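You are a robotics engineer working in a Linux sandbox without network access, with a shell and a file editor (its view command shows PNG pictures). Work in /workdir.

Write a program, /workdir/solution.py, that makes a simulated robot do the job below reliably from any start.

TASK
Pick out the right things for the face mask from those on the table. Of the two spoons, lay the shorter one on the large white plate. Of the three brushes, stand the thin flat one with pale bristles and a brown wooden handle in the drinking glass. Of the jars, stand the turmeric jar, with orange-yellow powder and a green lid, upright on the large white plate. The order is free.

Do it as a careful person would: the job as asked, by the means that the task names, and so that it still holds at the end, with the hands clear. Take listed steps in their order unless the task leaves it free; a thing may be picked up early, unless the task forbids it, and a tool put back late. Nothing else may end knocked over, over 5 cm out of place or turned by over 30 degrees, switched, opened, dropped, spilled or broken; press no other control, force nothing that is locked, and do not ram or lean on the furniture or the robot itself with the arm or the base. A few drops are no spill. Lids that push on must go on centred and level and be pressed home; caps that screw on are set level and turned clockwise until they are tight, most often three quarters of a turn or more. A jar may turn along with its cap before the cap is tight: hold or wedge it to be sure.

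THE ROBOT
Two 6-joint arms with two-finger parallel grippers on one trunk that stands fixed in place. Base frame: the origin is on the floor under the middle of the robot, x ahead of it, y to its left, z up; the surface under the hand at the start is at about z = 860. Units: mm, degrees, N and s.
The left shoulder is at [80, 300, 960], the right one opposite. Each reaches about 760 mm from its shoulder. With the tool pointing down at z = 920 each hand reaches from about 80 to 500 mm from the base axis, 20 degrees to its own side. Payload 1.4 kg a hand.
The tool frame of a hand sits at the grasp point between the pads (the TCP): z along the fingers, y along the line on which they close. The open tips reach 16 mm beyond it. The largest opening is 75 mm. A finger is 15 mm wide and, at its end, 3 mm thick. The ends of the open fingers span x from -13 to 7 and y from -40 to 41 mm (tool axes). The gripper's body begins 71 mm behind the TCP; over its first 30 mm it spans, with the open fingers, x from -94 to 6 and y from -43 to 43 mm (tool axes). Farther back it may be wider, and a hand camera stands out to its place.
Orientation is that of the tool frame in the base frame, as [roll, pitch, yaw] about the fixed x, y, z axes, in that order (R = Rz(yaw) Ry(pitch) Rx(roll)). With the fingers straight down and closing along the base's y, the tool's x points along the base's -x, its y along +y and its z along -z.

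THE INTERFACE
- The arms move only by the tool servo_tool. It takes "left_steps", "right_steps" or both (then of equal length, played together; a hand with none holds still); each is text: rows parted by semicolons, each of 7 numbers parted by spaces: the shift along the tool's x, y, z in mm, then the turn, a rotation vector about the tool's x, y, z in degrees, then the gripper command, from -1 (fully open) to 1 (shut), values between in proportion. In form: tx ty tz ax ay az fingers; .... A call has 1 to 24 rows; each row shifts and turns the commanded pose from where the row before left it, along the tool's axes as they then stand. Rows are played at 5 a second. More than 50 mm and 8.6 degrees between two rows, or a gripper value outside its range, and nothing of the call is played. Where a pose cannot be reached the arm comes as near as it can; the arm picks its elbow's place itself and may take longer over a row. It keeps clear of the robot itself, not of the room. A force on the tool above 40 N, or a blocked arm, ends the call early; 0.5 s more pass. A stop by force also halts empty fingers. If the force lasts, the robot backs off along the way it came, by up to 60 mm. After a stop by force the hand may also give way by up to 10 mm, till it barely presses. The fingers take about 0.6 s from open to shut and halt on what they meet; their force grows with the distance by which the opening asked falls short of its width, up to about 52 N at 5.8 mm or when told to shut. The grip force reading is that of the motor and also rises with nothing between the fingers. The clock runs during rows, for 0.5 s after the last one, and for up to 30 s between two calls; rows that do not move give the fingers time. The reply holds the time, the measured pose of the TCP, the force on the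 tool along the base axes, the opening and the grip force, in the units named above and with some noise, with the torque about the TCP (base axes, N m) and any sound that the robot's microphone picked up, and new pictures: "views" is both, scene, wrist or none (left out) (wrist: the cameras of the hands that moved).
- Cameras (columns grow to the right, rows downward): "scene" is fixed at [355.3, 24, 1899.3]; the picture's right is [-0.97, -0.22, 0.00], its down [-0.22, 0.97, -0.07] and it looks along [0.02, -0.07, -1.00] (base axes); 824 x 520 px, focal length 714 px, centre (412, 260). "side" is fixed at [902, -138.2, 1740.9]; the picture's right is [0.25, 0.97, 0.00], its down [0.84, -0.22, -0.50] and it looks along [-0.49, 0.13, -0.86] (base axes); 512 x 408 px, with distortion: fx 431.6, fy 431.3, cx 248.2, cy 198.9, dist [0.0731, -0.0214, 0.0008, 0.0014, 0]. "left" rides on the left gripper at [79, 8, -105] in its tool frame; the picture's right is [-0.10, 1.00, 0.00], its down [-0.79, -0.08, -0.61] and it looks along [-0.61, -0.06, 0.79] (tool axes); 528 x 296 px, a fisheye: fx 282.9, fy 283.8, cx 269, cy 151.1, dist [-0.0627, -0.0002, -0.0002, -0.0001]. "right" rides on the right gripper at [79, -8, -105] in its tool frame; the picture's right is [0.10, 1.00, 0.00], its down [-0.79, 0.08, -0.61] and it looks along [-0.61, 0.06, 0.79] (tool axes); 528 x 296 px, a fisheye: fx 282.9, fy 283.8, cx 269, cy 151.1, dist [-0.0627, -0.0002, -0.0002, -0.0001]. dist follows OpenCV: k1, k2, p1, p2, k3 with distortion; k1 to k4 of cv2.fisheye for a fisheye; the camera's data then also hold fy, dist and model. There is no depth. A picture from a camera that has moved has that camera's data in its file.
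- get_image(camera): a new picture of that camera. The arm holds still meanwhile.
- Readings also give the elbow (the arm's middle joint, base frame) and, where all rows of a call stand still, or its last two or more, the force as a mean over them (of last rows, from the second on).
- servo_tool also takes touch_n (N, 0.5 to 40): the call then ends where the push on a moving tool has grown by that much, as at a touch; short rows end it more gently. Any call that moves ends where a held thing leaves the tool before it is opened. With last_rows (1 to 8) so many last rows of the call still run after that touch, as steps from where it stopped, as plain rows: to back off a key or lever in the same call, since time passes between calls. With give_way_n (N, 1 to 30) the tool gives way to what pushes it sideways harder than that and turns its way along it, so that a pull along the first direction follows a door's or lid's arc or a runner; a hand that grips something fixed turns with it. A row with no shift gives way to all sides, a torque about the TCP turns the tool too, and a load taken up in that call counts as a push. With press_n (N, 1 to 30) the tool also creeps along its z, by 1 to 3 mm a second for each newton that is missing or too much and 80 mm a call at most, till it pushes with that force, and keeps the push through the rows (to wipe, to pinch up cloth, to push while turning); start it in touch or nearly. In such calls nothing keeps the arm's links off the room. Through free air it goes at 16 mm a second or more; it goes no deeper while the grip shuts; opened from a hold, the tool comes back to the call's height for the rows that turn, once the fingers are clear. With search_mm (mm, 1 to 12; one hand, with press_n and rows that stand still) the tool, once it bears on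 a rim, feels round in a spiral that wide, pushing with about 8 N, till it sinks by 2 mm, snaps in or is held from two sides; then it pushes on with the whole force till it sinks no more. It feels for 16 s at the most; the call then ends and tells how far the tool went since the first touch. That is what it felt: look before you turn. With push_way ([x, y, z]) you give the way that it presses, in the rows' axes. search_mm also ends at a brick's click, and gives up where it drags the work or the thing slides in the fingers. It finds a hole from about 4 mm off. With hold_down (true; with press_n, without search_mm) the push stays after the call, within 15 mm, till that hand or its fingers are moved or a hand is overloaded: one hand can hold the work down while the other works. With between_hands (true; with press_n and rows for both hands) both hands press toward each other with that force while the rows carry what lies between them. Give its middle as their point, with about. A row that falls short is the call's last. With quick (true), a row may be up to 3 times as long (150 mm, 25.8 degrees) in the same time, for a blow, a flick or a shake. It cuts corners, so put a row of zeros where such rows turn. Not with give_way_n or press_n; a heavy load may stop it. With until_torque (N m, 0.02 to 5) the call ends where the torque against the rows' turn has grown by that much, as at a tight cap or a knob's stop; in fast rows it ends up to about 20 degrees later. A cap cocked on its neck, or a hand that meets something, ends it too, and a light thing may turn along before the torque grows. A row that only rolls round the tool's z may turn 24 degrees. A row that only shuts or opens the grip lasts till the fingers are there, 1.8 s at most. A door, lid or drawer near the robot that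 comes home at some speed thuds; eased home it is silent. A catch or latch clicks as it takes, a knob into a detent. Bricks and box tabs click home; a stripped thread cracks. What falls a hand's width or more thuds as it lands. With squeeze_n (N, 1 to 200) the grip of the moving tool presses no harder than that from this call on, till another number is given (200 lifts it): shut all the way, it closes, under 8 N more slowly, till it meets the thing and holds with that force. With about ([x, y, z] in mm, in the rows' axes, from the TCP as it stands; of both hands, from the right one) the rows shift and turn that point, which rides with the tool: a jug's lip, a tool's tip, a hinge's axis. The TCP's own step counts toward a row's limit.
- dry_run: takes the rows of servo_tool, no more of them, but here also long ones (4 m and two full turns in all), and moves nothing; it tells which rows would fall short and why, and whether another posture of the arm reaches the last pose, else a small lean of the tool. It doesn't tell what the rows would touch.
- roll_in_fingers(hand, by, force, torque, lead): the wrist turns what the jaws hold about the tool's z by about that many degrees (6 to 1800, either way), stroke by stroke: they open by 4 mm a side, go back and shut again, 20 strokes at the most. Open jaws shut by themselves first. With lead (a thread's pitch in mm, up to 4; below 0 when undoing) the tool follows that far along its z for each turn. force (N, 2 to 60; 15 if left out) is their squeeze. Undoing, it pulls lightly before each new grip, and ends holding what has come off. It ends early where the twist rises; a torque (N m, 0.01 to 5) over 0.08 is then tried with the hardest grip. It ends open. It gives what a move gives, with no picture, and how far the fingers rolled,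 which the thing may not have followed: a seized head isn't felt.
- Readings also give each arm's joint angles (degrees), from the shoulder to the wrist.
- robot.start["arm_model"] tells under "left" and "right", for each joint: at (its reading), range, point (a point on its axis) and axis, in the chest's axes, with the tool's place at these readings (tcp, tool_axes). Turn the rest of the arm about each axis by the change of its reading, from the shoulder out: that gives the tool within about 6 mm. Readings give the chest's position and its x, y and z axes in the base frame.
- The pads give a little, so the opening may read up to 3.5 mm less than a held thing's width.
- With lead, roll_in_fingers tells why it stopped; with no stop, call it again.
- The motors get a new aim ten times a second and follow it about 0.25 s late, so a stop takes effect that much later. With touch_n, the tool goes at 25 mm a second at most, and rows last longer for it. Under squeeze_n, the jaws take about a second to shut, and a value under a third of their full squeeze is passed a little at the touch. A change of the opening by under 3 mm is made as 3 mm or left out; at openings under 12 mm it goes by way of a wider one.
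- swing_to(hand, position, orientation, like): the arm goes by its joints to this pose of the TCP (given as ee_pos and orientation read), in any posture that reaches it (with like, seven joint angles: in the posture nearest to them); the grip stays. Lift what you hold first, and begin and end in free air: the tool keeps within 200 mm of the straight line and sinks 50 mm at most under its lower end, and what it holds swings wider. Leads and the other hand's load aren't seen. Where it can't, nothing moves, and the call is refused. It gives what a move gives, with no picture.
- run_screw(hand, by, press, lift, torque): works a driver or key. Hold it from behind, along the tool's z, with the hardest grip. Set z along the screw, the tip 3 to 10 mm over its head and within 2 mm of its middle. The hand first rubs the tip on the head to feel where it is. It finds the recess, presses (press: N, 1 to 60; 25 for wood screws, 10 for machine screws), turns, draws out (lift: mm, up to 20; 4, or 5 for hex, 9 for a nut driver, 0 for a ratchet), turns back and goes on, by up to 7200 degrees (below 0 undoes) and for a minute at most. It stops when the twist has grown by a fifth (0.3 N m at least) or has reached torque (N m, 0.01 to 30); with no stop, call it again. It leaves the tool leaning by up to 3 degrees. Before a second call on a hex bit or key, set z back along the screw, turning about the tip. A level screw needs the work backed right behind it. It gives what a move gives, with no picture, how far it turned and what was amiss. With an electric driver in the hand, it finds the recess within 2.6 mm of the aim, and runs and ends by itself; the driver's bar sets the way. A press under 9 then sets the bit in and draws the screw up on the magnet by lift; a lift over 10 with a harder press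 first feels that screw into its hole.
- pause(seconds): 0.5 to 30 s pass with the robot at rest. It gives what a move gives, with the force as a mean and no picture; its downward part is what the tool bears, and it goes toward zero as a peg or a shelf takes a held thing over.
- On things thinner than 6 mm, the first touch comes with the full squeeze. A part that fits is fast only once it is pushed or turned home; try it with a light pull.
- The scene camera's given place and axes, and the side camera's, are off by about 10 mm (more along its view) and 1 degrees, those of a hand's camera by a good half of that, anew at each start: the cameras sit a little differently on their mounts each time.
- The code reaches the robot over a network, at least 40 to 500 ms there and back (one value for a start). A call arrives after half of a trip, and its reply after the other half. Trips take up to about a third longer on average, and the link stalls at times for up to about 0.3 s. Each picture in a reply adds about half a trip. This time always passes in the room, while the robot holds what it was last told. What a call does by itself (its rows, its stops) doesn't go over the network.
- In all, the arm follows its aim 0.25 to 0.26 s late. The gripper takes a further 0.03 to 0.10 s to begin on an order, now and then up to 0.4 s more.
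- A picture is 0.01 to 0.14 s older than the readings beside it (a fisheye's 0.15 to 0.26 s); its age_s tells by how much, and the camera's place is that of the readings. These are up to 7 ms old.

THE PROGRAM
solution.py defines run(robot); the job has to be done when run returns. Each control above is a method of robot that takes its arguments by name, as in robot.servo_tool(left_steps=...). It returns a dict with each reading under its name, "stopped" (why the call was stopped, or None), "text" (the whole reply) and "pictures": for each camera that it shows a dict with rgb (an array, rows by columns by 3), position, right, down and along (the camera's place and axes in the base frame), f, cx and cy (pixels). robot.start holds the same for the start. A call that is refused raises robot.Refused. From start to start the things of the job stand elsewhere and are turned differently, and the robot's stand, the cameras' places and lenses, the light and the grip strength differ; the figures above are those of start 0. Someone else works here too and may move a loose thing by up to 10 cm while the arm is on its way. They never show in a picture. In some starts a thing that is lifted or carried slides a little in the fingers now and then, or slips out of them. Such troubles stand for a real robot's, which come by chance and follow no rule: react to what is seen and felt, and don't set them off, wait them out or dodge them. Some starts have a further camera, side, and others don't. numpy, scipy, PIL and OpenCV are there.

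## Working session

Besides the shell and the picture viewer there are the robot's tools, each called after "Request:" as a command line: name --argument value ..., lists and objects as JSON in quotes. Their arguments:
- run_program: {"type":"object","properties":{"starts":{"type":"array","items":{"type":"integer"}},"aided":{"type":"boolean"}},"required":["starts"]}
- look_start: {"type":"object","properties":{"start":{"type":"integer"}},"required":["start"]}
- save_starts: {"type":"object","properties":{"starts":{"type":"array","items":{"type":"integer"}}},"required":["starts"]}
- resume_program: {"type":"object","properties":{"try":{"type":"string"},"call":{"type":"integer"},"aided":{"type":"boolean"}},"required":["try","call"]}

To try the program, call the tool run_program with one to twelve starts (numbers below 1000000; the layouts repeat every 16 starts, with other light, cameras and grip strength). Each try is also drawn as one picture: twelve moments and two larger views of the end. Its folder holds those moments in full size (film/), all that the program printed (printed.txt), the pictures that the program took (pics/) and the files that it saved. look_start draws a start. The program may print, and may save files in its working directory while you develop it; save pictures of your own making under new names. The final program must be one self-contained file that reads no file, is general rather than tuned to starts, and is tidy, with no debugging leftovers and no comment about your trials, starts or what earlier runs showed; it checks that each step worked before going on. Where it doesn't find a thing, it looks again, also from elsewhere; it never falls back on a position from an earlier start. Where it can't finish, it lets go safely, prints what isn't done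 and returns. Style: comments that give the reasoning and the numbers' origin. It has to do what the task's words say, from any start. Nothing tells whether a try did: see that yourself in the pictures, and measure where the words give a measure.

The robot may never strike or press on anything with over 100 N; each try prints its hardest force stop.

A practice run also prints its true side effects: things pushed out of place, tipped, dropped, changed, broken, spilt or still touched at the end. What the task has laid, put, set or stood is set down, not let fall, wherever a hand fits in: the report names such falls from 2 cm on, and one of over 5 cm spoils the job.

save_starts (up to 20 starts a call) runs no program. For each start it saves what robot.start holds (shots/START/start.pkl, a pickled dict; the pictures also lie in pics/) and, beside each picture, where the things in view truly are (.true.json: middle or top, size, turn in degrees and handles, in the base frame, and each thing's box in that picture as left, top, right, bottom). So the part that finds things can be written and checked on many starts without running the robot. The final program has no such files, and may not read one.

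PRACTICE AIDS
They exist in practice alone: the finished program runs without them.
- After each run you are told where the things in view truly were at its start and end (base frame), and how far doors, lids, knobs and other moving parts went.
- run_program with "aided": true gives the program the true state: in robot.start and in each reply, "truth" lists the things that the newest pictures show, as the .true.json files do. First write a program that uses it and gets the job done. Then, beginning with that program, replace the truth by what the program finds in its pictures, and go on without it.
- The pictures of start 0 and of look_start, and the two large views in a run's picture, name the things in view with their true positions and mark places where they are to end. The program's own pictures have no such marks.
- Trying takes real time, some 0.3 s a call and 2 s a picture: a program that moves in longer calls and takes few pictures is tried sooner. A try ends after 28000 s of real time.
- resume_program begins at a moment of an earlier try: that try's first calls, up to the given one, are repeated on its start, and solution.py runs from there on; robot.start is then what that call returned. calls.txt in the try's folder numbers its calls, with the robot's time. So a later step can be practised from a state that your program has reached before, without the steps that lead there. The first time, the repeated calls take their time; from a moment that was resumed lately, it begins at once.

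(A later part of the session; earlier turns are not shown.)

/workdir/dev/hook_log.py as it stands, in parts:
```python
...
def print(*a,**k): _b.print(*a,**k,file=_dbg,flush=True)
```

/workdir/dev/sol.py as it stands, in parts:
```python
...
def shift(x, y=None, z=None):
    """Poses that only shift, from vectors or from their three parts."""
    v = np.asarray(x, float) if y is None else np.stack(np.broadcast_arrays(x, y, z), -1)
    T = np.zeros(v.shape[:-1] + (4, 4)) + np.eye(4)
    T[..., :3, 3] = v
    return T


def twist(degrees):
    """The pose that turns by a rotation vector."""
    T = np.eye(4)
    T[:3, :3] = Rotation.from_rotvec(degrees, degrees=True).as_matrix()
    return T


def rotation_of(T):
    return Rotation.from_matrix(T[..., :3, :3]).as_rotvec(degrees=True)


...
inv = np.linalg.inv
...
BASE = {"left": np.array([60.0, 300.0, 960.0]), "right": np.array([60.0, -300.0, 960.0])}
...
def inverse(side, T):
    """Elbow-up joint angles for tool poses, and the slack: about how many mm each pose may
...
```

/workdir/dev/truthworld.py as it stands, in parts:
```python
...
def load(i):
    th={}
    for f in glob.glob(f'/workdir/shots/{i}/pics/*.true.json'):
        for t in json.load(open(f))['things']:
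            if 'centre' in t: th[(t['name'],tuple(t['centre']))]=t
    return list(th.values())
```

```bash
cd /workdir && for k in 3 5 6 7 9; do echo == $k; cut -c1-200 runs/007_start$k/dbg.txt | grep -v ' held \| open \[' | awk '{print}' | tail -n 40 | grep -v "^$" | cut -c1-170; done | head -150
```

```text
== 3
  26 at spoon true [473.0, 76.0, 867.0] 111.0 0 [860.0, 874.0] expected [473.  76. 865.] 111 open 42.2
grip spoon 4.8
  35 lifted spoon true [462.0, 77.0, 902.0] 106.0 19 [891.0, 914.0] expected [473.  76. 865.] 111 open 4.8
arrived [-3.1 -2.7  9. ] slack 36.703520786517686 32.81040704195567
  40 above spoon true [704.0, 110.0, 919.0] 93.0 134 [888.0, 950.0] expected [703.4 109.1 910.1] 96 open 1.7
touch True [ 5.3 -0.6 -6.8]
  54 down spoon true [722.0, 108.0, 878.0] 93.0 137 [850.0, 906.0] expected [715.4 109.1 876.1] 96 open 1.7
  58 open spoon true [726.0, 111.0, 874.0] 106.0 176 [863.0, 885.0] expected [715.4 109.1 876.1] 96 open 27.5
  61 left spoon true [725.0, 111.0, 874.0] 106.0 176 [863.0, 885.0] expected [715.4 109.1 876.1] 96 open 27.5
  69 far jar true [463.0, -180.0, 906.0] -169.0 0 [860.0, 953.0] expected [ 463. -180.  906.] -169 open 74.8
  73 near jar true [463.0, -180.0, 906.0] -169.0 0 [860.0, 953.0] expected [ 463. -180.  906.] -169 open 74.8
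  79 at jar true [463.0, -180.0, 906.0] -169.0 0 [860.0, 953.0] expected [ 463. -180.  906.] -169 open 74.8
grip jar 61.9
  88 lifted jar true [450.0, -180.0, 945.0] -169.0 3 [897.0, 993.0] expected [ 463. -180.  906.] -169 open 61.9
arrived [ -9.7   1.  -13.6] slack 44.72039686527643 45.637409627301054
  95 above jar true [630.0, 102.0, 949.0] -140.0 3 [901.0, 998.0] expected [635. 103. 946.] -140 open 61.9
touch True [ 1.5 -0.4 -1.8]
  107 down jar true [644.0, 102.0, 913.0] -140.0 2 [865.0, 961.0] expected [647. 103. 912.] -140 open 61.9
  111 open jar true [642.0, 102.0, 912.0] -140.0 0 [866.0, 959.0] expected [647. 103. 912.] -140 open 74.8
  114 left jar true [642.0, 102.0, 912.0] -140.0 0 [866.0, 959.0] expected [647. 103. 912.] -140 open 74.8
  122 far brush true [517.0, -275.0, 864.0] -172.0 0 [859.0, 869.0] expected [ 517. -275.  865.] -172 open 75.1
  126 near brush true [517.0, -275.0, 864.0] -172.0 0 [859.0, 869.0] expected [ 517. -275.  865.] -172 open 42.2
touch True [0.6 0.1 3.6]
  134 at brush true [517.0, -275.0, 864.0] -172.0 0 [859.0, 869.0] expected [ 517. -275.  865.] -172 open 42.2
grip brush 5.8
  142 lifted brush true [506.0, -281.0, 895.0] -176.0 2 [889.0, 901.0] expected [ 517. -275.  865.] -172 open 5.8
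arrived [0.8 0.8 2.5] slack 72.67615640578907 89.29566255757427
  147 above brush true [465.0, -270.0, 896.0] -110.0 2 [891.0, 902.0] expected [ 468. -270.  899.] -105 open 5.8
touch True [ 1.5 -0.4  2.4]
  156 down brush true [478.0, -271.0, 865.0] -109.0 1 [860.0, 870.0] expected [ 480. -270.  865.] -105 open 5.8
  160 open brush true [478.0, -271.0, 864.0] -109.0 0 [859.0, 869.0] expected [ 480. -270.  865.] -105 open 30.6
  163 left brush true [478.0, -271.0, 864.0] -109.0 0 [859.0, 869.0] expected [ 480. -270.  865.] -105 open 30.9
  171 far brush true [478.0, -271.0, 864.0] -109.0 0 [859.0, 869.0] expected [ 478. -271.  865.] -109 open 75.1
  177 near brush true [478.0, -271.0, 864.0] -109.0 0 [859.0, 869.0] expected [ 478. -271.  865.] -109 open 42.2
touch True [ 1.4 -0.3  1.4]
  186 at brush true [478.0, -271.0, 864.0] -109.0 0 [859.0, 869.0] expected [ 478. -271.  865.] -109 open 41.8
grip brush 9.5
  194 lifted brush true [478.0, -275.0, 896.0] -114.0 3 [888.0, 905.0] expected [ 478. -271.  865.] -109 open 5.4
   [call 195 ['heard: thud'] ]
  198 setback brush true [734.0, -199.0, 864.0] 44.0 0 [859.0, 869.0] expected [0. 0. 5.] 0 open 0.0
== 5
  14 far spoon true [428.0, 289.0, 867.0] 99.0 0 [860.0, 874.0] expected [428. 289. 865.] 99 open 74.9
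  18 near spoon true [428.0, 289.0, 867.0] 99.0 0 [860.0, 874.0] expected [428. 289. 865.] 99 open 42.1
touch True [0.8 0.  2.4]
  26 at spoon true [428.0, 289.0, 867.0] 99.0 0 [860.0, 874.0] expected [428. 289. 865.] 99 open 41.9
grip spoon 4.7
  34 lifted spoon true [417.0, 290.0, 901.0] 100.0 20 [889.0, 913.0] expected [428. 289. 865.] 99 open 4.7
arrived [-2.6  1.9  7.1] slack 50.63796697146057 52.72876770144484
  39 above spoon true [548.0, 201.0, 905.0] 62.0 8 [894.0, 915.0] expected [548.4 196.7 906.6] 60 open 4.7
touch True [ 0.6 -1.2  5. ]
  46 down spoon true [559.0, 199.0, 874.0] 61.0 8 [864.0, 884.0] expected [560.4 196.7 872.6] 60 open 4.7
  50 open spoon true [560.0, 198.0, 873.0] 62.0 18 [862.0, 885.0] expected [560.4 196.7 872.6] 60 open 27.6
  53 left spoon true [560.0, 198.0, 873.0] 62.0 18 [862.0, 885.0] expected [560.4 196.7 872.6] 60 open 27.6
  61 far jar true [374.0, -32.0, 906.0] 3.0 0 [860.0, 953.0] expected [374. -32. 906.] 3 open 74.9
  65 near jar true [374.0, -32.0, 906.0] 3.0 0 [860.0, 953.0] expected [374. -32. 906.] 3 open 74.9
  69 at jar true [376.0, -32.0, 906.0] 5.0 0 [860.0, 953.0] expected [374. -32. 906.] 3 open 74.9
grip jar 61.1
  78 lifted jar true [370.0, -28.0, 943.0] 4.0 3 [895.0, 992.0] expected [376. -32. 906.] 5 open 61.1
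arrived [-7.7  0.3 -0.9] slack 53.94951268002137 56.53551007483509
  83 above jar true [607.0, 163.0, 947.0] 32.0 2 [899.0, 995.0] expected [604. 165. 946.] 30 open 61.1
touch True [ 3.2 -0.6  2. ]
  90 down jar true [621.0, 163.0, 913.0] 32.0 1 [866.0, 960.0] expected [616. 165. 912.] 30 open 61.1
  94 open jar true [621.0, 163.0, 912.0] 32.0 0 [866.0, 959.0] expected [616. 165. 912.] 30 open 74.9
  97 left jar true [621.0, 163.0, 912.0] 32.0 0 [866.0, 959.0] expected [616. 165. 912.] 30 open 74.9
  105 far brush true [409.0, -109.0, 864.0] 6.0 0 [859.0, 869.0] expected [ 409. -109.  865.] 6 open 74.9
  109 near brush true [503.0, -122.0, 864.0] 2.0 0 [859.0, 869.0] expected [ 409. -109.  865.] 6 open 42.1
touch True [0.3 0.2 3.9]
  117 at brush true [503.0, -122.0, 864.0] 2.0 0 [859.0, 869.0] expected [ 503. -122.  865.] 2 open 41.9
grip brush 5.7
  126 lifted brush true [491.0, -131.0, 893.0] 2.0 0 [889.0, 898.0] expected [ 503. -122.  865.] 2 open 5.7
arrived [ 2.1  0.3 -6.2] slack 144.84931677682863 134.28901734281322
  131 above brush true [549.0, -6.0, 1028.0] 23.0 70 [951.0, 1106.0] expected [ 532.1    3.2 1050.9] 15 open 5.7
touch True [ 1.5 -0.  18.6]
  141 down brush true [542.0, -9.0, 950.0] 17.0 73 [872.0, 1028.0] expected [519.6  -0.2 948.9] 15 open 5.7
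  145 open brush true [534.0, -1.0, 939.0] 29.0 60 [868.0, 1010.0] expected [519.6  -0.2 948.9] 15 open 30.7
  148 left brush true [490.0, -14.0, 938.0] -4.0 62 [868.0, 1009.0] expected [519.6  -0.2 948.9] 15 open 30.7
== 6
  14 far spoon true [449.0, 163.0, 867.0] -13.0 0 [860.0, 874.0] expected [449. 163. 865.] -13 open 75.1
  18 near spoon true [449.0, 163.0, 867.0] -13.0 0 [860.0, 874.0] expected [449. 163. 865.] -13 open 41.9
touch True [ 0.8  0.2 -0.3]
  27 at spoon true [449.0, 163.0, 867.0] -13.0 0 [860.0, 874.0] expected [449. 163. 865.] -13 open 41.9
grip spoon 4.5
  35 lifted spoon true [436.0, 160.0, 902.0] -10.0 17 [889.0, 915.0] expected [449. 163. 865.] -13 open 4.5
arrived [ 0.3  0.8 12.2] slack 41.7083754557986 40.2189049465365
  40 above spoon true [624.0, -19.0, 914.0] 72.0 30 [896.0, 932.0] expected [627.3 -17.4 910.1] 72 open 4.5
touch True [ 1.2 -0.2 -0.1]
  49 down spoon true [636.0, -22.0, 881.0] 72.0 30 [863.0, 898.0] expected [639.3 -17.4 876.1] 72 open 4.5
  53 open spoon true [642.0, -24.0, 873.0] 73.0 18 [862.0, 885.0] expected [639.3 -17.4 876.1] 72 open 27.5
  56 left spoon true [642.0, -24.0, 873.0] 73.0 18 [862.0, 885.0] expected [639.3 -17.4 876.1] 72 open 27.5
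  64 far jar true [386.0, -248.0, 906.0] -7.0 0 [860.0, 953.0] expected [ 386. -248.  906.] -7 open 75.1
  71 near jar true [387.0, -247.0, 906.0] -9.0 0 [860.0, 953.0] expected [ 386. -248.  906.] -7 open 75.1
  77 at jar true [393.0, -243.0, 907.0] -13.0 0 [860.0, 953.0] expected [ 387. -247.  906.] -9 open 75.1
grip jar 59.9
  87 lifted jar true [386.0, -244.0, 915.0] -25.0 5 [866.0, 965.0] expected [ 393. -243.  906.] -13 open 59.9
arrived [ 10.2  -4.2 -35.1] slack 37.492936150878904 41.20570415686956
  95 above jar true [571.0, -25.0, 916.0] -75.0 12 [862.0, 970.0] expected [560. -13. 946.] -60 open 59.9
touch True [ 2.2  0.9 -3.3]
  105 down jar true [578.0, -20.0, 915.0] -76.0 7 [863.0, 966.0] expected [572. -13. 912.] -60 open 59.8
  109 open jar true [580.0, -24.0, 912.0] -78.0 0 [866.0, 959.0] expected [572. -13. 912.] -60 open 74.9
  112 left jar true [579.0, -24.0, 912.0] -77.0 0 [866.0, 959.0] expected [572. -13. 912.] -60 open 74.9
  120 far brush true [383.0, -338.0, 864.0] -15.0 0 [859.0, 869.0] expected [ 383. -338.  865.] -15 open 74.9
  127 near brush true [383.0, -338.0, 864.0] -15.0 0 [859.0, 869.0] expected [ 383. -338.  865.] -15 open 41.8
touch True [ 1.2 -0.4 -1.9]
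  137 at brush true [383.0, -338.0, 864.0] -15.0 0 [859.0, 869.0] expected [ 383. -338.  865.] -15 open 41.8
grip brush 8.6
  147 lifted brush true [379.0, -335.0, 875.0] -13.0 1 [870.0, 879.0] expected [ 383. -338.  865.] -15 open 8.6
arrived [ 15.8  -5.4 -21.6] slack 124.74663079413635 112.20030602441577
  155 above brush true [451.0, -116.0, 1020.0] 66.0 58 [949.0, 1090.0] expected [ 433.5 -104.7 1053.5] 60 open 7.9
touch True [5.4 0.2 6.1]
  165 down brush true [444.0, -125.0, 950.0] 65.0 46 [889.0, 1011.0] expected [ 430.  -110.9  951.5] 60 open 6.1
  169 open brush true [474.0, -125.0, 864.0] 62.0 180 [859.0, 869.0] expected [ 430.  -110.9  951.5] 60 open 31.0
  172 left brush true [474.0, -125.0, 864.0] 62.0 180 [859.0, 869.0] expected [ 430.  -110.9  951.5] 60 open 31.1
== 7
  14 far spoon true [416.0, 329.0, 867.0] -63.0 0 [860.0, 874.0] expected [416. 329. 865.] -63 open 75.0
  18 near spoon true [412.0, 420.0, 867.0] -63.0 13 [857.0, 878.0] expected [416. 329. 865.] -63 open 42.0
touch True [2.1 0.9 1. ]
  27 at spoon true [412.0, 420.0, 867.0] -63.0 13 [857.0, 878.0] expected [412. 420. 865.] -63 open 41.9
grip spoon 4.5
  35 lifted spoon true [402.0, 421.0, 903.0] -62.0 13 [892.0, 914.0] expected [412. 420. 865.] -63 open 4.5
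arrived [-3.7  4.   5.8] slack 48.67327145207736 45.67330161793507
  40 above spoon true [689.0, 181.0, 905.0] -107.0 30 [891.0, 918.0] expected [692.3 174.6 910.1] -108 open 4.5
touch True [ 6.2 -1.9  3.5]
  49 down spoon true [707.0, 177.0, 874.0] -107.0 33 [860.0, 888.0] expected [704.3 174.6 876.1] -108 open 4.5
  53 open spoon true [712.0, 176.0, 873.0] -107.0 13 [863.0, 884.0] expected [704.3 174.6 876.1] -108 open 28.3
  56 left spoon true [712.0, 176.0, 873.0] -107.0 13 [863.0, 884.0] expected [704.3 174.6 876.1] -108 open 28.5
  64 far jar true [444.0, 89.0, 906.0] 92.0 0 [860.0, 953.0] expected [444.  89. 906.] 92 open 74.7
  68 near jar true [444.0, 89.0, 906.0] 92.0 0 [860.0, 953.0] expected [444.  89. 906.] 92 open 74.7
  71 at jar true [444.0, 89.0, 906.0] 92.0 0 [860.0, 953.0] expected [444.  89. 906.] 92 open 74.7
grip jar 61.8
  80 lifted jar true [432.0, 88.0, 942.0] 91.0 4 [893.0, 990.0] expected [444.  89. 906.] 92 open 61.8
arrived [-13.8  -2.2  -1.2] slack 60.793220715306006 62.69529297909065
SETBACK the jar has slipped out
  86 setback jar true [634.0, 194.0, 914.0] 131.0 3 [865.0, 962.0] expected [ 0.  0. 46.] 0 open 51.6
   [call 93 ['heard: crash, thud'] ]
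  96 far jar true [8147.0, -18844.0, -59954.0] -157.0 9 [-60005.0, -59903.0] expected [252. 506. 988.] -176 open 75.0
SETBACK stopped in row 18 (left hand): the force on the tool passed its limit at 40 N (the readings are from after the stop); the commanded pose is now the measured one
  100 setback jar true [8147.0, -18844.0, -59954.0] -157.0 9 [-60005.0, -59903.0] expected [ 0.  0. 46.] 0 open 75.0
== 9
  40 setback spoon true [475.0, 174.0, 867.0] -58.0 5 [859.0, 875.0] expected [0. 0. 5.] 0 open 0.0
  50 far spoon true [475.0, 174.0, 867.0] -58.0 5 [859.0, 875.0] expected [475. 174. 865.] -58 open 75.1
  54 near spoon true [475.0, 174.0, 867.0] -58.0 5 [859.0, 875.0] expected [475. 174. 865.] -58 open 41.9
touch True [ 0.6  0.3 -2.5]
  64 at spoon true [475.0, 174.0, 867.0] -58.0 5 [859.0, 875.0] expected [475. 174. 865.] -58 open 42.1
grip spoon 4.3
  72 lifted spoon true [463.0, 174.0, 901.0] -56.0 37 [886.0, 916.0] expected [475. 174. 865.] -58 open 4.3
arrived [-4.  -0.6 12.1] slack 27.78033186659252 23.34961657666372
  80 above spoon true [710.0, 106.0, 920.0] -69.0 139 [899.0, 941.0] expected [715.3 105.4 910.1] -72 open 1.6
touch False [  0.7  -0.4 -14.7]
  95 down spoon true [724.0, 106.0, 877.0] -69.0 141 [856.0, 899.0] expected [727.3 105.4 876.1] -72 open 1.6
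```

```bash
cd /workdir && cat > dev/showlog.py <<'E'
import sys,pickle,numpy as np
np.set_printoptions(suppress=True,precision=1,linewidth=200)
start,log=pickle.load(open(f'/workdir/runs/{sys.argv[1]}/log.pkl','rb'))
a,b=int(sys.argv[2]),int(sys.argv[3])
for i,(n,k,r) in enumerate(log):
    if not a<=i+1<=b: continue
    if n=='tag': print(i+1,'TAG',k['tag'],k.get('name','')); continue
    if n=='servo_tool':
        side='left' if 'left_steps' in k else 'right'
        rows=np.array([[float(v) for v in x.split()] for x in k[side+'_steps'].split(';')])
        print(i+1,side[0],f't{r["t"]:.1f}',len(rows),'sum',rows[:,:3].sum(0),'g%.2f'%rows[-1,6],'pos',np.array(r[side+'_ee_pos']),np.array(r[side+'_orientation']),'F',np.array(r[side+'_ft_force']),'op',r[side+'_opening'],r[side+'_gripper_force'],r['stopped'] or '')
E
python3 dev/showlog.py 007_start6 57 172 | cut -c1-190
```

```text
57 l t60.0 21 sum [-379.3  433.6 -171.6] g0.25 pos [ 258.3  517.3 1042.4] [ 179.7   26.3 -132.1] F [ 0.5 -1.1 -1.6] op 27.5 0.1 
58 TAG survey 
61 r t64.8 17 sum [-39.1 199.7  91.1] g-1.00 pos [ 350.8 -314.8  971.5] [ 179.9   45.5 -127.7] F [ 2.8 -1.8  1.8] op 75.1 0.1 
62 TAG far jar
65 r t66.8 4 sum [ 8.9  0.2 65. ] g-1.00 pos [ 375.1 -279.2  925.6] [-179.1   46.8 -126.3] F [-0.8 -1.2  2.4] op 75.1 0.0 
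66 r t68.1 3 sum [-0.3  5.  -5.9] g-1.00 pos [ 371.4 -279.9  924.7] [-179.8   46.5 -126.9] F [ 3.7 -0.2  0. ] op 75.1 0.1 
67 r t69.5 3 sum [-0.8  1.3 -1.6] g-1.00 pos [ 370.  -279.7  926. ] [-179.9   46.4 -127. ] F [ 2.4 -0.3 -0.2] op 75.1 0.1 
68 r t70.8 3 sum [-0.  0.  0.] g-1.00 pos [ 370.  -279.7  926. ] [-179.9   46.4 -127. ] F [ 2.5 -0.8 -1. ] op 75.1 0.0 
69 r t72.2 3 sum [-0.  0.  0.] g-1.00 pos [ 370.  -279.7  926. ] [-179.9   46.4 -127. ] F [ 2.9  0.2 -0.3] op 75.1 0.1 
70 TAG near jar
72 r t74.8 8 sum [-1.   0.4 56. ] g-1.00 pos [ 393.6 -248.4  898.3] [-179.    47.3 -128.1] F [-3.5 -1.6  4.1] op 75.1 0.1 
73 r t76.1 3 sum [ 2.1  6.  -2.2] g-1.00 pos [ 393.7 -247.8  898.8] [-178.1   47.7 -127.5] F [ 2.3 -3.4  3.8] op 75.1 0.0 
74 r t77.4 3 sum [ 1.1  3.3 -1.2] g-1.00 pos [ 393.  -247.8  898.7] [-177.1   47.9 -126.8] F [ 3.2 -2.7  4.1] op 75.1 0.1 
75 r t78.7 3 sum [-0.4  0.5  0.4] g-1.00 pos [ 393.  -247.7  898.7] [-176.9   47.7 -126.7] F [ 3.2 -3.   2.5] op 75.1 0.1 
76 TAG at jar
78 r t81.0 6 sum [0. 0. 0.] g1.00 pos [ 392.4 -243.1  902.1] [-177.9   48.7 -127.1] F [ 2.2 -1.   4.1] op 59.9 54.2 
79 TAG held jar
81 r t83.0 5 sum [-16.2   0.3 -14.9] g1.00 pos [ 378.3 -243.7  903.2] [-179.9   47.5 -128.6] F [ 3.3 -0.3 -2.1] op 59.9 53.9 
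82 r t84.3 3 sum [-7.6 -5.2 -0.4] g1.00 pos [ 381.3 -244.   909. ] [-179.7   47.4 -128.5] F [-3.   0.7 -3.7] op 59.9 53.3 
83 r t85.6 3 sum [-1.  -1.3  1.2] g1.00 pos [ 383.3 -244.   909.6] [-179.6   47.4 -128.5] F [-5.6  1.4 -2.7] op 59.9 52.8 
84 r t86.9 3 sum [-0.1  0.1  0.1] g1.00 pos [ 383.3 -243.9  909.6] [-179.6   47.5 -128.4] F [-2.7  0.7 -1.8] op 59.9 53.4 
85 TAG lifted jar
88 r t92.0 19 sum [-179.5   85.7  141.7] g1.00 pos [570.2 -17.2 912.9] [-178.6   44.  -178.8] F [ 3.2  2.7 -1.4] op 59.9 52.7 
89 r t93.3 3 sum [-0.8  2.1 -7.8] g1.00 pos [566.5 -14.9 913.2] [-178.5   44.  -178.8] F [ 7.1  4.1 -0.4] op 59.9 52.9 
90 r t94.6 3 sum [ 0.5 -0.1 -0.5] g1.00 pos [566.4 -14.9 913.1] [-178.5   44.  -178.8] F [ 7.2  4.2 -0.5] op 59.9 53.3 
91 r t95.9 3 sum [ 0.2 -0.1 -0.2] g1.00 pos [565.2 -14.8 913.3] [-178.5   44.  -178.8] F [7.7 4.  0.4] op 59.9 52.7 
92 r t97.2 3 sum [-0.3 -0.1  0.3] g1.00 pos [565.1 -14.9 913.1] [-178.5   44.  -178.8] F [ 3.8  2.4 -1.8] op 59.9 52.7 
93 TAG above jar
96 r t99.5 5 sum [13.2  1.9 22.3] g1.00 pos [572.  -11.3 911.3] [ 179.8   45.8 -180. ] F [1.7 0.2 1.7] op 59.9 52.8 
97 r t100.8 3 sum [ 0.  -1.7  0. ] g1.00 pos [572.5 -12.2 911.3] [179.8  45.8 179.9] F [-0.2  0.1  2.7] op 59.8 53.1 
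98 r t102.0 3 sum [ 0.3 -0.8 -0.4] g1.00 pos [574.5 -11.4 911.5] [179.4  46.3 179.5] F [3.5 2.7 3.4] op 59.8 53.0 
99 r t103.4 3 sum [ 1.7 -1.6 -1.8] g1.00 pos [574.3 -11.7 911.6] [178.9  46.8 179.2] F [4.8 4.3 2.9] op 59.8 52.9 
100 r t104.5 2 sum [ 3.  -0.7  1.3] g1.00 pos [574.  -11.7 911.4] [178.6  47.1 178.9] F [4.1 2.6 2.6] op 59.8 53.4 
101 r t105.6 2 sum [ 2.9 -0.7  1.4] g1.00 pos [574.1 -11.2 911.2] [178.4  47.5 178.7] F [4.  2.7 4.4] op 59.8 52.7 
102 r t106.7 2 sum [ 2.9 -0.9  1.3] g1.00 pos [573.9 -11.3 911.2] [178.   47.9 178.4] F [7.7 5.8 4.1] op 59.8 53.2 
103 r t107.7 2 sum [ 2.8 -0.8  1.4] g1.00 pos [574.2 -12.1 910.7] [177.7  48.3 178.1] F [4.2 3.4 4.7] op 59.8 52.8 
104 TAG down jar
106 r t109.4 3 sum [-2.9  0.  -2.8] g1.00 pos [574.3 -12.4 911. ] [177.7  48.3 178.1] F [2.2 1.1 2.9] op 59.8 52.7 
107 r t111.3 5 sum [0. 0. 0.] g-1.00 pos [572.  -13.6 906.7] [178.2  47.8 178.5] F [2.2 1.6 1.4] op 74.9 0.2 
108 TAG open jar
110 r t114.1 9 sum [-10.8   0.  -80.4] g-1.00 pos [520.2 -16.4 954.3] [-179.8   45.9 -179.6] F [ 4.5  2.3 -0.7] op 74.9 0.2 
111 TAG left jar
113 r t119.1 20 sum [  24.1 -523.   -90.6] g-1.00 pos [ 266.9 -518.9 1011.6] [179.9  25.8 131.7] F [-1.5  3.6 -1.5] op 74.9 0.0 
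114 TAG survey 
117 r t122.4 9 sum [ 40.5 209.   46.7] g-1.00 pos [ 369.4 -333.6  957.5] [178.5   7.5 164.8] F [-5.   1.  -2.7] op 74.9 0.0 
118 TAG far brush
121 r t124.7 5 sum [-29.   -4.4  67.1] g-0.12 pos [ 401.7 -342.5  893.1] [-179.8   -4.1  164.7] F [-5.   0.5 -1.2] op 41.8 0.0 
122 r t126.0 3 sum [ 6.4 -1.8 -4.8] g-0.12 pos [ 397.8 -343.6  893.5] [-179.7   -4.9  164.7] F [ 5.7 -0.1  0.9] op 41.8 0.0 
123 r t127.3 3 sum [ 1.3  0.1 -0.5] g-0.12 pos [ 397.7 -343.5  893.7] [-179.7   -4.9  164.7] F [4.3 0.3 0. ] op 41.8 0.1 
124 r t128.6 3 sum [0.5 0.  0. ] g-0.12 pos [ 396.  -343.7  893.8] [-179.7   -5.   164.7] F [ 3.3 -0.1  0.9] op 41.8 0.0 
125 r t129.8 3 sum [-0.5  0.3 -0. ] g-0.12 pos [ 396.1 -343.   893.8] [-179.7   -5.   164.8] F [ 3.9 -0.6  0. ] op 41.8 0.0 
126 TAG near brush
128 r t132.1 6 sum [-7.7  1.4 30.4] g-0.12 pos [ 402.5 -344.   874.9] [-179.9   -3.9  164.8] F [ 2.8 -0.1  4.2] op 41.8 0.1 
129 r t133.4 3 sum [1.4 0.7 0.1] g-0.12 pos [ 402.2 -343.4  875.2] [-179.9   -3.9  164.8] F [ 4.4 -1.4  5.1] op 41.8 0.1 
130 r t134.7 3 sum [1.  0.2 0.1] g-0.12 pos [ 402.1 -343.3  875.2] [-179.9   -3.8  164.8] F [ 4.3 -1.   5.5] op 41.8 0.1 
131 r t136.0 3 sum [0.9 0.2 0.1] g-0.12 pos [ 402.1 -343.   875.2] [-179.9   -3.8  164.9] F [ 5.9 -1.   5. ] op 41.8 0.0 
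132 r t137.1 2 sum [ 0.1 -0.1  3. ] g-0.12 pos [ 402.4 -342.7  874.7] [-180.    -3.4  164.9] F [ 5. -2.  7.] op 41.8 0.2 
133 r t138.2 2 sum [ 0.2 -0.2  3. ] g-0.12 pos [ 402.7 -342.9  874.4] [-180.    -3.3  164.9] F [ 5.3 -1.9  8. ] op 41.8 0.0 
134 r t139.3 2 sum [ 0.4 -0.2  3. ] g-0.12 pos [ 402.7 -342.9  874.2] [180.   -3.1 164.9] F [ 5.7 -1.5  9.5] op 41.8 0.0 
135 r t140.4 2 sum [ 0.4 -0.2  3. ] g-0.12 pos [ 402.5 -343.3  874. ] [179.9  -2.5 164.9] F [ 5.3 -0.9 10.1] op 41.8 0.1 
136 TAG at brush
138 r t142.8 6 sum [0. 0. 0.] g1.00 pos [ 402.8 -340.1  873.6] [178.9  -2.4 164.8] F [-0.2  0.7  9.2] op 8.6 53.9 
139 TAG held brush
141 r t144.8 5 sum [  3.3  -0.1 -25.2] g1.00 pos [ 396.3 -340.2  876.2] [178.7  -2.5 164.8] F [ 5.   0.  -0.3] op 8.6 53.8 
142 r t146.1 3 sum [-1.9  0.9 -9.4] g1.00 pos [ 393.7 -339.5  882.7] [178.8  -3.4 164.8] F [ 0.5 -0.4 -2. ] op 8.6 54.0 
143 r t147.4 3 sum [-2.5  0.4 -0.1] g1.00 pos [ 397.4 -340.2  886.1] [178.7  -2.8 164.8] F [-2.2  1.2 -0.9] op 8.6 53.8 
144 r t148.7 3 sum [0.6 0.  0. ] g1.00 pos [ 397.4 -340.3  886.2] [178.7  -2.8 164.8] F [-0.9  1.1 -2.1] op 8.6 54.3 
145 TAG lifted brush
148 r t153.6 18 sum [-104.9  234.   -40.9] g1.00 pos [ 445.6 -116.6 1052.4] [-177.7   74.7 -118.8] F [ 4.  -0.2  2.4] op 7.9 54.0 
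149 r t154.9 3 sum [-4.2  8.2 -2.8] g1.00 pos [ 439.8 -112.2 1052.7] [-176.    74.9 -116.9] F [ 4.8 -0.1 -0.4] op 7.9 53.9 
150 r t156.2 3 sum [-0.8  0.5 -1.5] g1.00 pos [ 438.6 -112.4 1054.6] [-176.    75.  -116.7] F [ 3.9  0.4 -0.1] op 7.9 54.5 
151 r t157.5 3 sum [ 0.1 -0.2 -0.2] g1.00 pos [ 438.6 -112.4 1054.6] [-176.    75.  -116.8] F [3.7 0.1 0.8] op 7.9 54.0 
152 r t158.8 3 sum [ 0.  -0.1 -0.1] g1.00 pos [ 437.8 -112.6 1054.8] [-176.1   75.  -116.8] F [ 3.8 -0.2  0.6] op 7.9 53.4 
153 TAG above brush
156 r t162.4 12 sum [91.6 -0.4 17.5] g1.00 pos [ 438.  -117.1  978.4] [-166.8   76.6 -107.8] F [-0.1 -0.3  4. ] op 6.8 54.0 
157 r t163.7 3 sum [ 1.3  8.2 -4.8] g1.00 pos [ 433.6 -118.   978.9] [-162.4   77.1 -103.5] F [ 4.4 -0.6  2.2] op 6.8 53.9 
158 r t165.1 3 sum [-0.2  0.4  0.6] g1.00 pos [ 433.5 -117.9  978.8] [-162.4   77.1 -103.5] F [ 4.4 -1.   2.7] op 6.8 54.0 
159 r t166.3 3 sum [-0.1  0.3  0.5] g1.00 pos [ 433.4 -117.7  978.8] [-162.5   77.1 -103.7] F [ 4.6 -1.2  3.3] op 6.7 53.8 
160 r t167.4 2 sum [3.  1.4 0.2] g1.00 pos [ 432.5 -117.5  978.6] [-160.5   77.2 -101.8] F [ 3.3 -0.8  1.4] op 6.1 53.9 
161 r t168.5 2 sum [3.1 1.4 0.2] g1.00 pos [ 432.1 -117.5  978.3] [-157.9   77.4  -99.3] F [ 3.  -1.6  3.3] op 6.1 53.8 
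162 r t169.6 2 sum [3.1 1.4 0.2] g1.00 pos [ 432.  -117.1  978.2] [-154.4   77.6  -95.9] F [ 3.1 -2.   5.3] op 6.1 54.0 
163 r t170.7 2 sum [ 3.1  1.3 -0. ] g1.00 pos [ 431.7 -117.1  978.1] [-152.4   77.7  -94.1] F [ 2.5 -2.8  4. ] op 6.1 53.5 
164 TAG down brush
166 r t172.3 3 sum [-3.9  0.  -1. ] g1.00 pos [ 431.7 -117.1  978.4] [-152.3   77.8  -93.9] F [ 2.6 -2.   1.9] op 6.1 54.4 
167 r t174.2 5 sum [0. 0. 0.] g0.17 pos [ 423.8 -116.3  968.3] [-165.9   76.6 -106.8] F [ 1.8 -0.8  2. ] op 31.0 0.0 
168 TAG open brush
170 r t176.9 9 sum [-14.5   0.  -73.9] g0.17 pos [ 384.  -171.9  989.1] [-177.8   75.1 -118. ] F [2.7 2.  0. ] op 31.1 0.0 
171 TAG left brush
```

View /workdir/runs/007_start6/film.png

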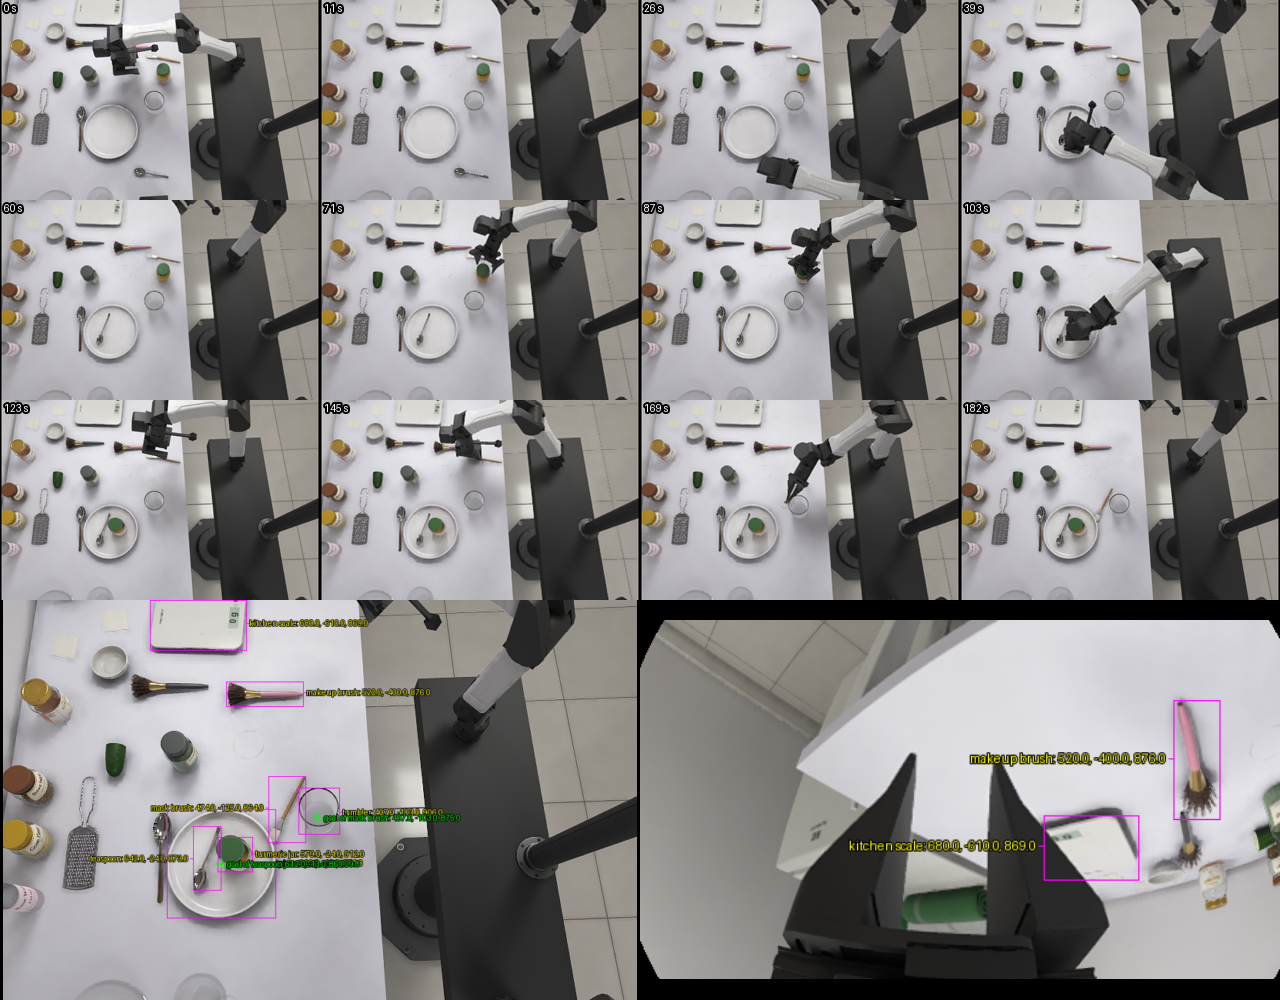

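```bash
cd /workdir && cat > dev/sag.py <<'E'
import sys,pickle,numpy as np,glob
sys.path.insert(0,'/workdir/dev')
from sol import *
np.set_printoptions(suppress=True,precision=1,linewidth=200)
def poses(run):
    start,log=pickle.load(open(f'/workdir/runs/{run}/log.pkl','rb'))
    def P(r,s):
        T=shift(r[s+'_ee_pos']); T[:3,:3]=Rotation.from_euler('xyz',r[s+'_orientation'],degrees=True).as_matrix(); return T
    aim={s:P(start,s) for s in BASE}; out=[]; tag=''
    for i,(n,k,r) in enumerate(log):
        if n=='tag': tag=k['tag']+' '+k.get('name','')
        if n=='servo_tool':
            s='left' if 'left_steps' in k else 'right'
            rows=np.array([[float(v) for v in x.split()] for x in k[s+'_steps'].split(';')])
            for w in rows: aim[s]=aim[s]@shift(w[:3])@twist(w[3:6])
            p=P(r,s)
            if r['stopped']: aim[s]=p
            out.append((i+1,s,tag,aim[s].copy(),p,np.array(r[s+'_joint angles']),r,len(rows)))
    return out
if __name__=='__main__':
    if len(sys.argv)>1:
        for i,s,tag,a,p,q,r,n in poses(sys.argv[1]):
            if n>3: print(i,s[0],tag.ljust(13),'pos',p[:3,3],'lag',(p-a)[:3,3],'rot',rotation_of(p@inv(a)),'dq',inverse(s,p)[0]-inverse(s,a)[0])
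    else:
        for run in sorted(glob.glob('/workdir/runs/00[67]_*')):
            o=poses(run.split('/')[-1])
            for s in BASE:
                l=np.array([(p-a)[:3,3] for i,ss,tag,a,p,q,r,n in o if ss==s and n>8])
                print(run[-10:],s.ljust(5),len(l),'z lags',l[:,2].round(0))
E
python3 dev/sag.py; python3 dev/sag.py 007_start6 | cut -c1-170
```

```text
006_start0 left  9 z lags [ -1.   1.   3.  -6.  -1.   0. -13.  -4.  -0.]
006_start0 right 7 z lags [-1. -1. -0. -5.  4.  1. -1.]
006_start1 left  10 z lags [ -2.  -1.   1. -16.  -7.  -1.   1. -14.  -5.  -2.]
006_start1 right 10 z lags [ -1.   1.  -4.  -9.  -5.   0. -10.   7.  -2.  -1.]
007_start2 left  10 z lags [ -1.   0.   2.   8.  -6.  -2.  -1. -16.  -5.  -1.]
007_start2 right 10 z lags [-2.  0. -5. -8. -1.  3. -9.  7. -2. -2.]
007_start3 left  9 z lags [ -2.   1.   1.  -6.  -2.  -0. -26.  -5.  -1.]
007_start3 right 8 z lags [-2.  1. -5. -7.  0.  0.  0. -1.]
007_start4 left  9 z lags [ -1.   1.   5.  -5.  -2.  -2. -14.  -5.  -4.]
007_start4 right 6 z lags [-1.  1. -9.  7. -2. -2.]
007_start5 left  9 z lags [ -5.   0.   1. -10.  -0.  -2. -13.  -6.  -1.]
007_start5 right 7 z lags [-0.  2.  2. -7.  8.  7. -1.]
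007_start6 left  5 z lags [-0.  1.  7. -6. -1.]
007_start6 right 10 z lags [-39. -39. -47. -42. -38. -35. -34. -21. -35. -37.]
007_start7 left  11 z lags [ -4.   0.   2.   1.  -6.  -4.   1. -13.  -7.   0. -45.]
007_start7 right 1 z lags [0.]
007_start8 left  9 z lags [ -0.   0.   6.  -6.  -1.  -1. -13.  -5.  -1.]
007_start8 right 6 z lags [-1.  2.  7.  9. -7. -1.]
007_start9 left  12 z lags [ -0.  -1.   0.  -1.  -2.   3.  -5.  -1.  -4. -12.  -5.  -2.]
007_start9 right 8 z lags [ -1.  -0.   0.  -1.   0. -10.   8.  -2.]
4 l survey        pos [395.7 301.1 990.7] lag [-0.8 -0.4 -3.9] rot [ 0.   0.7 -0. ] dq [-0.1  0.4  0.5 -0.1  0.  -0.1]
5 l survey        pos [ 258.7  518.2 1041.3] lag [ 0.6 -1.8 -0.1] rot [-0.2  0.4 -0. ] dq [-0.5  0.2 -0.2  0.4  0.4 -0.3]
6 r survey        pos [ 492.6 -299.1  953.9] lag [ 33.2   0.2 -47.2] rot [-0.  -3.9  0. ] dq [  0.    1.4   8.3 -13.5  -0.    0. ]
7 r survey        pos [ 272.5 -518.4 1010.3] lag [ 14.4   1.6 -39.2] rot [ 0.4 -0.1  0.5] dq [ 2.2  0.6  8.5 -8.9 -0.4  1.7]
11 l survey        pos [406.  172.3 981.7] lag [-1.2 -0.4  0.6] rot [-0.3 -0.  -0.1] dq [ 0.  -0.4  0.4 -0.1 -0.3  0. ]
15 l far spoon     pos [440.  161.9 921.8] lag [ 1.  -0.6  5.9] rot [-0.4 -0.8  0.1] dq [ 0.  -0.8 -0.1  0.  -0.1 -0.1]
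19 l near spoon    pos [451.2 160.  888.5] lag [ 0.3 -3.2  6.1] rot [-0.4 -0.8 -0. ] dq [-0.3 -0.9 -0.  -0.  -0.  -0.3]
28 l at spoon      pos [451.6 158.9 875.5] lag [ 2.7 -4.4 11.7] rot [-1.1 -0.9 -0.3] dq [-0.1 -0.9 -1.3  1.  -0.8 -0. ]
31 l held spoon    pos [436.9 162.  896.5] lag [-1.3  0.9 -7.2] rot [0.5 1.2 0. ] dq [ 0.   1.2 -0.2  0.3  0.   0. ]
32 l held spoon    pos [439.5 159.5 911.1] lag [-1.4  1.5 -5.6] rot [0.3 1.  0. ] dq [ 0.1  0.8  0.   0.3 -0.1  0.1]
36 l lifted spoon  pos [620.9 -12.3 930. ] lag [0.3 0.8 6.6] rot [-0.1 -0.1 -0.1] dq [ 0.1 -0.4 -0.6  0.8 -0.2  0.2]
41 l above spoon   pos [628.6 -13.9 891.1] lag [-4.  -0.4  1. ] rot [0.3 0.5 0.1] dq [-0.3 -0.6  0.4  0.8  0.3 -0.2]
51 l down spoon    pos [635.4 -14.1 886. ] lag [ 2.  -3.1  5.2] rot [-0.3 -0.7  0.2] dq [-0.3  0.1 -0.9  0.1  0.4 -0.3]
54 l open spoon    pos [586.8  -8.  938.9] lag [ 3.5 -0.5 -5.6] rot [ 0.   0.4 -0.1] dq [ 0.2  1.3 -1.1  0.2 -0.3  0.1]
57 l left spoon    pos [ 258.3  517.3 1042.4] lag [ 0.2 -2.7 -0.8] rot [0.4 0.  0. ] dq [-0.6 -0.7  0.9 -0.4  0.5 -0.5]
61 r survey        pos [ 350.8 -314.8  971.5] lag [ 12.9  -2.9 -38.5] rot [-0.4  0.4 -0.6] dq [  0.7   3.    6.3 -10.1  -0.8   1.6]
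65 r far jar       pos [ 375.1 -279.2  925.6] lag [ 12.9   0.4 -32.6] rot [ 0.3 -1.   0. ] dq [  0.4   4.1   4.6 -10.1   0.3   0.6]
72 r near jar      pos [ 393.6 -248.4  898.3] lag [ 14.4  -1.5 -27.7] rot [ 0.6 -1.3  0.2] dq [-0.5  5.3  2.7 -9.2  0.9 -0.3]
78 r at jar        pos [ 392.4 -243.1  902.1] lag [ 23.4   0.8 -23.9] rot [ 1.2 -2.8  0.4] dq [ -0.4   6.2   2.1 -11.1   1.6   0.2]
81 r held jar      pos [ 378.3 -243.7  903.2] lag [  9.6  -0.2 -44.9] rot [-0.1  1.8 -0. ] dq [ 0.2  7.4  4.  -9.7 -0.3  0.1]
88 r lifted jar    pos [570.2 -17.2 912.9] lag [ 10.2  -4.2 -47.1] rot [-1.   2.   0.2] dq [-1.2  4.3  2.3 -4.7  1.1 -1. ]
96 r above jar     pos [572.  -11.3 911.3] lag [ 10.7  -2.1 -29.7] rot [0.1 0.2 0.1] dq [-1.   2.7  2.  -4.9  0.9 -0.8]
107 r down jar      pos [572.  -13.6 906.7] lag [ 17.9   2.8 -26.3] rot [ 1.2 -1.8 -0.2] dq [-0.9  3.3  1.4 -7.2  0.4 -0.6]
110 r open jar      pos [520.2 -16.4 954.3] lag [ 16.4  -0.  -42.3] rot [-0.1  0.1  0.3] dq [-1.3  3.3  4.4 -8.2  0.9 -1.4]
113 r left jar      pos [ 266.9 -518.9 1011.6] lag [  8.8   1.1 -37.9] rot [ 0.2  0.1 -0.3] dq [ 1.5 -0.2  8.8 -8.5 -0.7  1.6]
117 r survey        pos [ 369.4 -333.6  957.5] lag [ 11.6  -2.4 -35.3] rot [-0.3 -0.6 -0.2] dq [-0.   2.1  5.6 -8.2 -0.2  0.1]
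121 r far brush     pos [ 401.7 -342.5  893.1] lag [ 12.4   0.4 -34.7] rot [-0.4 -0.8 -0.3] dq [ 0.4  3.3  2.8 -6.9 -0.3  0.7]
128 r near brush    pos [ 402.5 -344.   874.9] lag [ 15.3  -1.8 -27.9] rot [-0.4 -1.  -0.2] dq [ 0.1  3.9  0.2 -5.2 -0.2  0.3]
138 r at brush      pos [ 402.8 -340.1  873.6] lag [ 20.8   0.2 -17.2] rot [ 0.4 -2.8 -0.3] dq [ 0.1  2.9 -1.  -4.6  0.8  0.3]
141 r held brush    pos [ 396.3 -340.2  876.2] lag [ 15.9  -0.  -40. ] rot [ 0.2  0.  -0. ] dq [ 0.3  5.6  1.  -6.6  0.2  0.3]
148 r lifted brush  pos [ 445.6 -116.6 1052.4] lag [ 15.8  -5.5 -33.6] rot [-0.6 -0.4 -1. ] dq [-1.1  3.9  4.1 -7.6 -0.2 -0.9]
156 r above brush   pos [ 438.  -117.1  978.4] lag [ 20.2  -1.3 -20.6] rot [ 0.1 -3.6 -0.6] dq [ -0.6   6.4   1.7 -11.1  -0.2  -0.7]
167 r down brush    pos [ 423.8 -116.3  968.3] lag [ 21.5  -2.1 -22.7] rot [ 0.1 -3.8 -0.5] dq [ -0.9   7.6   1.7 -12.2   0.2  -1.1]
170 r open brush    pos [ 384.  -171.9  989.1] lag [ 15.6   0.9 -35. ] rot [-0.2 -0.5 -0.1] dq [  0.3   6.9   4.1 -11.7  -0.5   0.1]
173 r left brush    pos [ 272.1 -518.2 1012.2] lag [ 14.    1.8 -37.3] rot [-0.4 -0.6  0.7] dq [ 2.3 -0.3  9.1 -9.5 -0.6  1.5]
```

```bash
cd /workdir && head -12 runs/007_start6/calls.txt | cut -c1-400; python3 - <<'E'
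import pickle,numpy as np,sys
sys.path.insert(0,'dev')
from sol import *
start,log=pickle.load(open('runs/007_start6/log.pkl','rb'))
print({k:v for k,v in start.items() if k.startswith('right') })
n,k,r=log[5]
print(k); print({a:b for a,b in r.items() if a not in('truth','pictures')})
for i in range(16):
    s=pickle.load(open(f'shots/{i}/start.pkl','rb'))
    print(i,s['left_ee_pos'],s['right_ee_pos'],s['left_joint angles'],s['right_joint angles'])
E
```

```text
1 0.1 s get_image
2 0.5 s get_image
3 2.9 s servo_tool
4 5.8 s servo_tool
5 7.7 s servo_tool
6 10.8 s servo_tool
7 11.0 s get_image
8 11.3 s get_image
9 14.8 s servo_tool
10 15.0 s get_image
11 15.3 s get_image
12 17.1 s servo_tool
{'right_ee_pos': [499.4, -299.2, 891.1], 'right_orientation': [-179.9, 1.2, 179.9], 'right_ft_force': [2.1, 0.0, 0.9], 'right_torque': [-0.01, 0.0, -0.03], 'right_opening': 75.1, 'right_gripper_force': 0.0, 'right_joint angles': [0.1, 51.3, 0.0, 50.9, 76.6, 90.1, 0.3], 'right_elbow': [286.1, -298.9, 1125.1]}
{'right_steps': '2.462 -0.022 -7.239 0.000 -0.000 -0.000 -1.000; 4.735 -0.042 -13.921 0.000 -0.000 -0.000 -1.000; 5.871 -0.052 -17.262 0.000 -0.000 -0.000 -1.000; 5.871 -0.052 -17.262 0.000 -0.000 -0.000 -1.000; 5.871 -0.052 -17.262 0.000 -0.000 -0.000 -1.000; 5.871 -0.052 -17.262 0.000 -0.000 -0.000 -1.000; 4.735 -0.042 -13.921 0.000 -0.000 -0.000 -1.000; 2.273 -0.020 -6.682 0.000 -0.000 -0.000 -1.000'}
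{'stopped': None, 't': 7.7, 'left_ee_pos': [258.7, 518.2, 1041.3], 'left_orientation': [179.8, 25.6, -132.1], 'left_ft_force': [1.7, 1.5, 2.5], 'left_torque': [0.0, 0.05, 0.02], 'left_opening': 75.1, 'left_gripper_force': 0.1, 'left_joint angles': [-47.6, -7.6, 0.0, 98.7, 63.4, 90.3, 0.3], 'left_elbow': [50.0, 289.0, 1222.0], 'right_ee_pos': [492.6, -299.1, 953.9], 'right_orientation': [-179.9, 5.1, 179.9], 'right_ft_force': [0.3, 0.6, -4.5], 'right_torque': [-0.02, -0.66, 0.0], 'right_opening': 75.1, 'right_gripper_force': 0.1, 'right_joint angles': [0.1, 45.4, 0.0, 46.5, 83.0, 90.1, 0.2], 'right_elbow': [268.0, -298.9, 1145.0], 'right hand out of reach, approached as far as the arm can': 'row 6 (row 6: joint 4 at its end (1 is at the shoulder); short by 17.0 mm and 0.0 degrees)', "right joints allow a turn about the tool's z of": [120.0, -120.0], 'chest position': [-0.1, 0.1, 959.9], 'chest axes': [[1.0, 0.0, 0.0], [0.0, 1.0, 0.0], [0.0, 0.0, 1.0]]}
0 [397.1, 299.2, 886.0] [398.6, -300.8, 885.3] [0.3, 26.7, 0.0, 93.1, 60.2, 90.3, -0.2] [0.1, 26.6, 0.0, 93.2, 59.7, 90.4, -0.3]
1 [397.7, 299.5, 886.2] [398.4, -303.1, 885.2] [0.3, 26.6, 0.0, 93.1, 60.1, 90.3, -0.3] [-0.3, 26.6, 0.0, 93.3, 59.6, 90.4, -0.3]
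2 [398.2, 299.5, 886.2] [396.7, -301.1, 885.4] [0.2, 26.7, 0.0, 93.0, 60.0, 90.3, -0.2] [-0.3, 26.6, 0.0, 93.3, 60.1, 89.7, -0.2]
3 [397.3, 303.0, 887.7] [307.1, -556.2, 888.9] [-0.2, 26.5, 0.0, 93.0, 60.4, 90.5, -0.2] [-41.3, 27.3, 0.0, 91.4, 60.5, 90.1, -41.2]
4 [396.6, 299.4, 886.6] [397.9, -299.9, 885.3] [0.4, 26.6, 0.0, 93.0, 60.4, 90.5, -0.3] [0.1, 26.6, 0.0, 93.3, 59.8, 90.0, -0.3]
5 [306.7, 300.5, 884.4] [399.1, -298.5, 884.7] [0.2, 7.8, 0.0, 118.4, 53.4, 90.5, -0.3] [0.1, 26.7, 0.0, 93.3, 59.5, 89.7, -0.2]
6 [396.5, 301.5, 884.6] [499.4, -299.2, 891.1] [-0.2, 26.8, 0.0, 93.3, 60.0, 90.1, -0.2] [0.1, 51.3, 0.0, 50.9, 76.6, 90.1, 0.3]
7 [306.5, 302.3, 885.5] [396.2, -302.1, 885.0] [-0.3, 7.9, 0.0, 118.2, 53.8, 90.4, -0.2] [-0.2, 26.7, 0.0, 93.3, 60.2, 90.3, -0.3]
8 [396.7, 297.6, 886.1] [397.7, -299.1, 884.8] [0.3, 26.6, 0.0, 93.2, 60.1, 89.6, -0.3] [0.0, 26.7, 0.0, 93.3, 59.8, 89.6, -0.3]
9 [395.3, 297.5, 890.7] [397.6, -300.8, 885.3] [0.3, 26.4, 0.0, 92.5, 61.5, 89.6, -0.2] [-0.3, 26.7, 0.0, 93.2, 59.9, 89.6, -0.4]
10 [397.3, 300.2, 885.5] [289.5, -569.9, 885.8] [0.3, 26.7, 0.0, 93.2, 60.0, 90.6, -0.3] [-44.4, 26.9, 0.0, 92.8, 59.8, 90.5, -44.2]
11 [396.8, 297.7, 886.1] [397.6, -298.6, 885.3] [0.3, 26.7, 0.0, 93.1, 60.2, 89.7, -0.2] [0.1, 26.7, 0.0, 93.2, 59.9, 89.6, -0.3]
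12 [398.0, 299.9, 886.5] [320.1, -543.5, 888.1] [0.3, 26.7, 0.0, 93.0, 60.1, 90.4, -0.3] [-38.5, 27.9, 0.0, 90.8, 60.8, 90.5, -38.4]
13 [397.7, 296.9, 884.3] [398.4, -298.7, 886.7] [0.3, 26.8, 0.0, 93.2, 59.8, 89.5, -0.3] [0.0, 26.2, 0.0, 93.5, 59.5, 89.6, -0.3]
14 [397.6, 300.0, 886.0] [399.8, -302.1, 885.5] [0.3, 26.7, 0.0, 93.0, 60.2, 90.4, -0.3] [-0.3, 26.6, 0.0, 93.1, 59.5, 90.0, -0.2]
15 [397.9, 300.7, 885.8] [396.7, -298.2, 884.8] [-0.3, 26.7, 0.0, 93.1, 60.0, 89.7, -0.3] [0.1, 26.7, 0.0, 93.4, 59.9, 89.5, -0.2]
```

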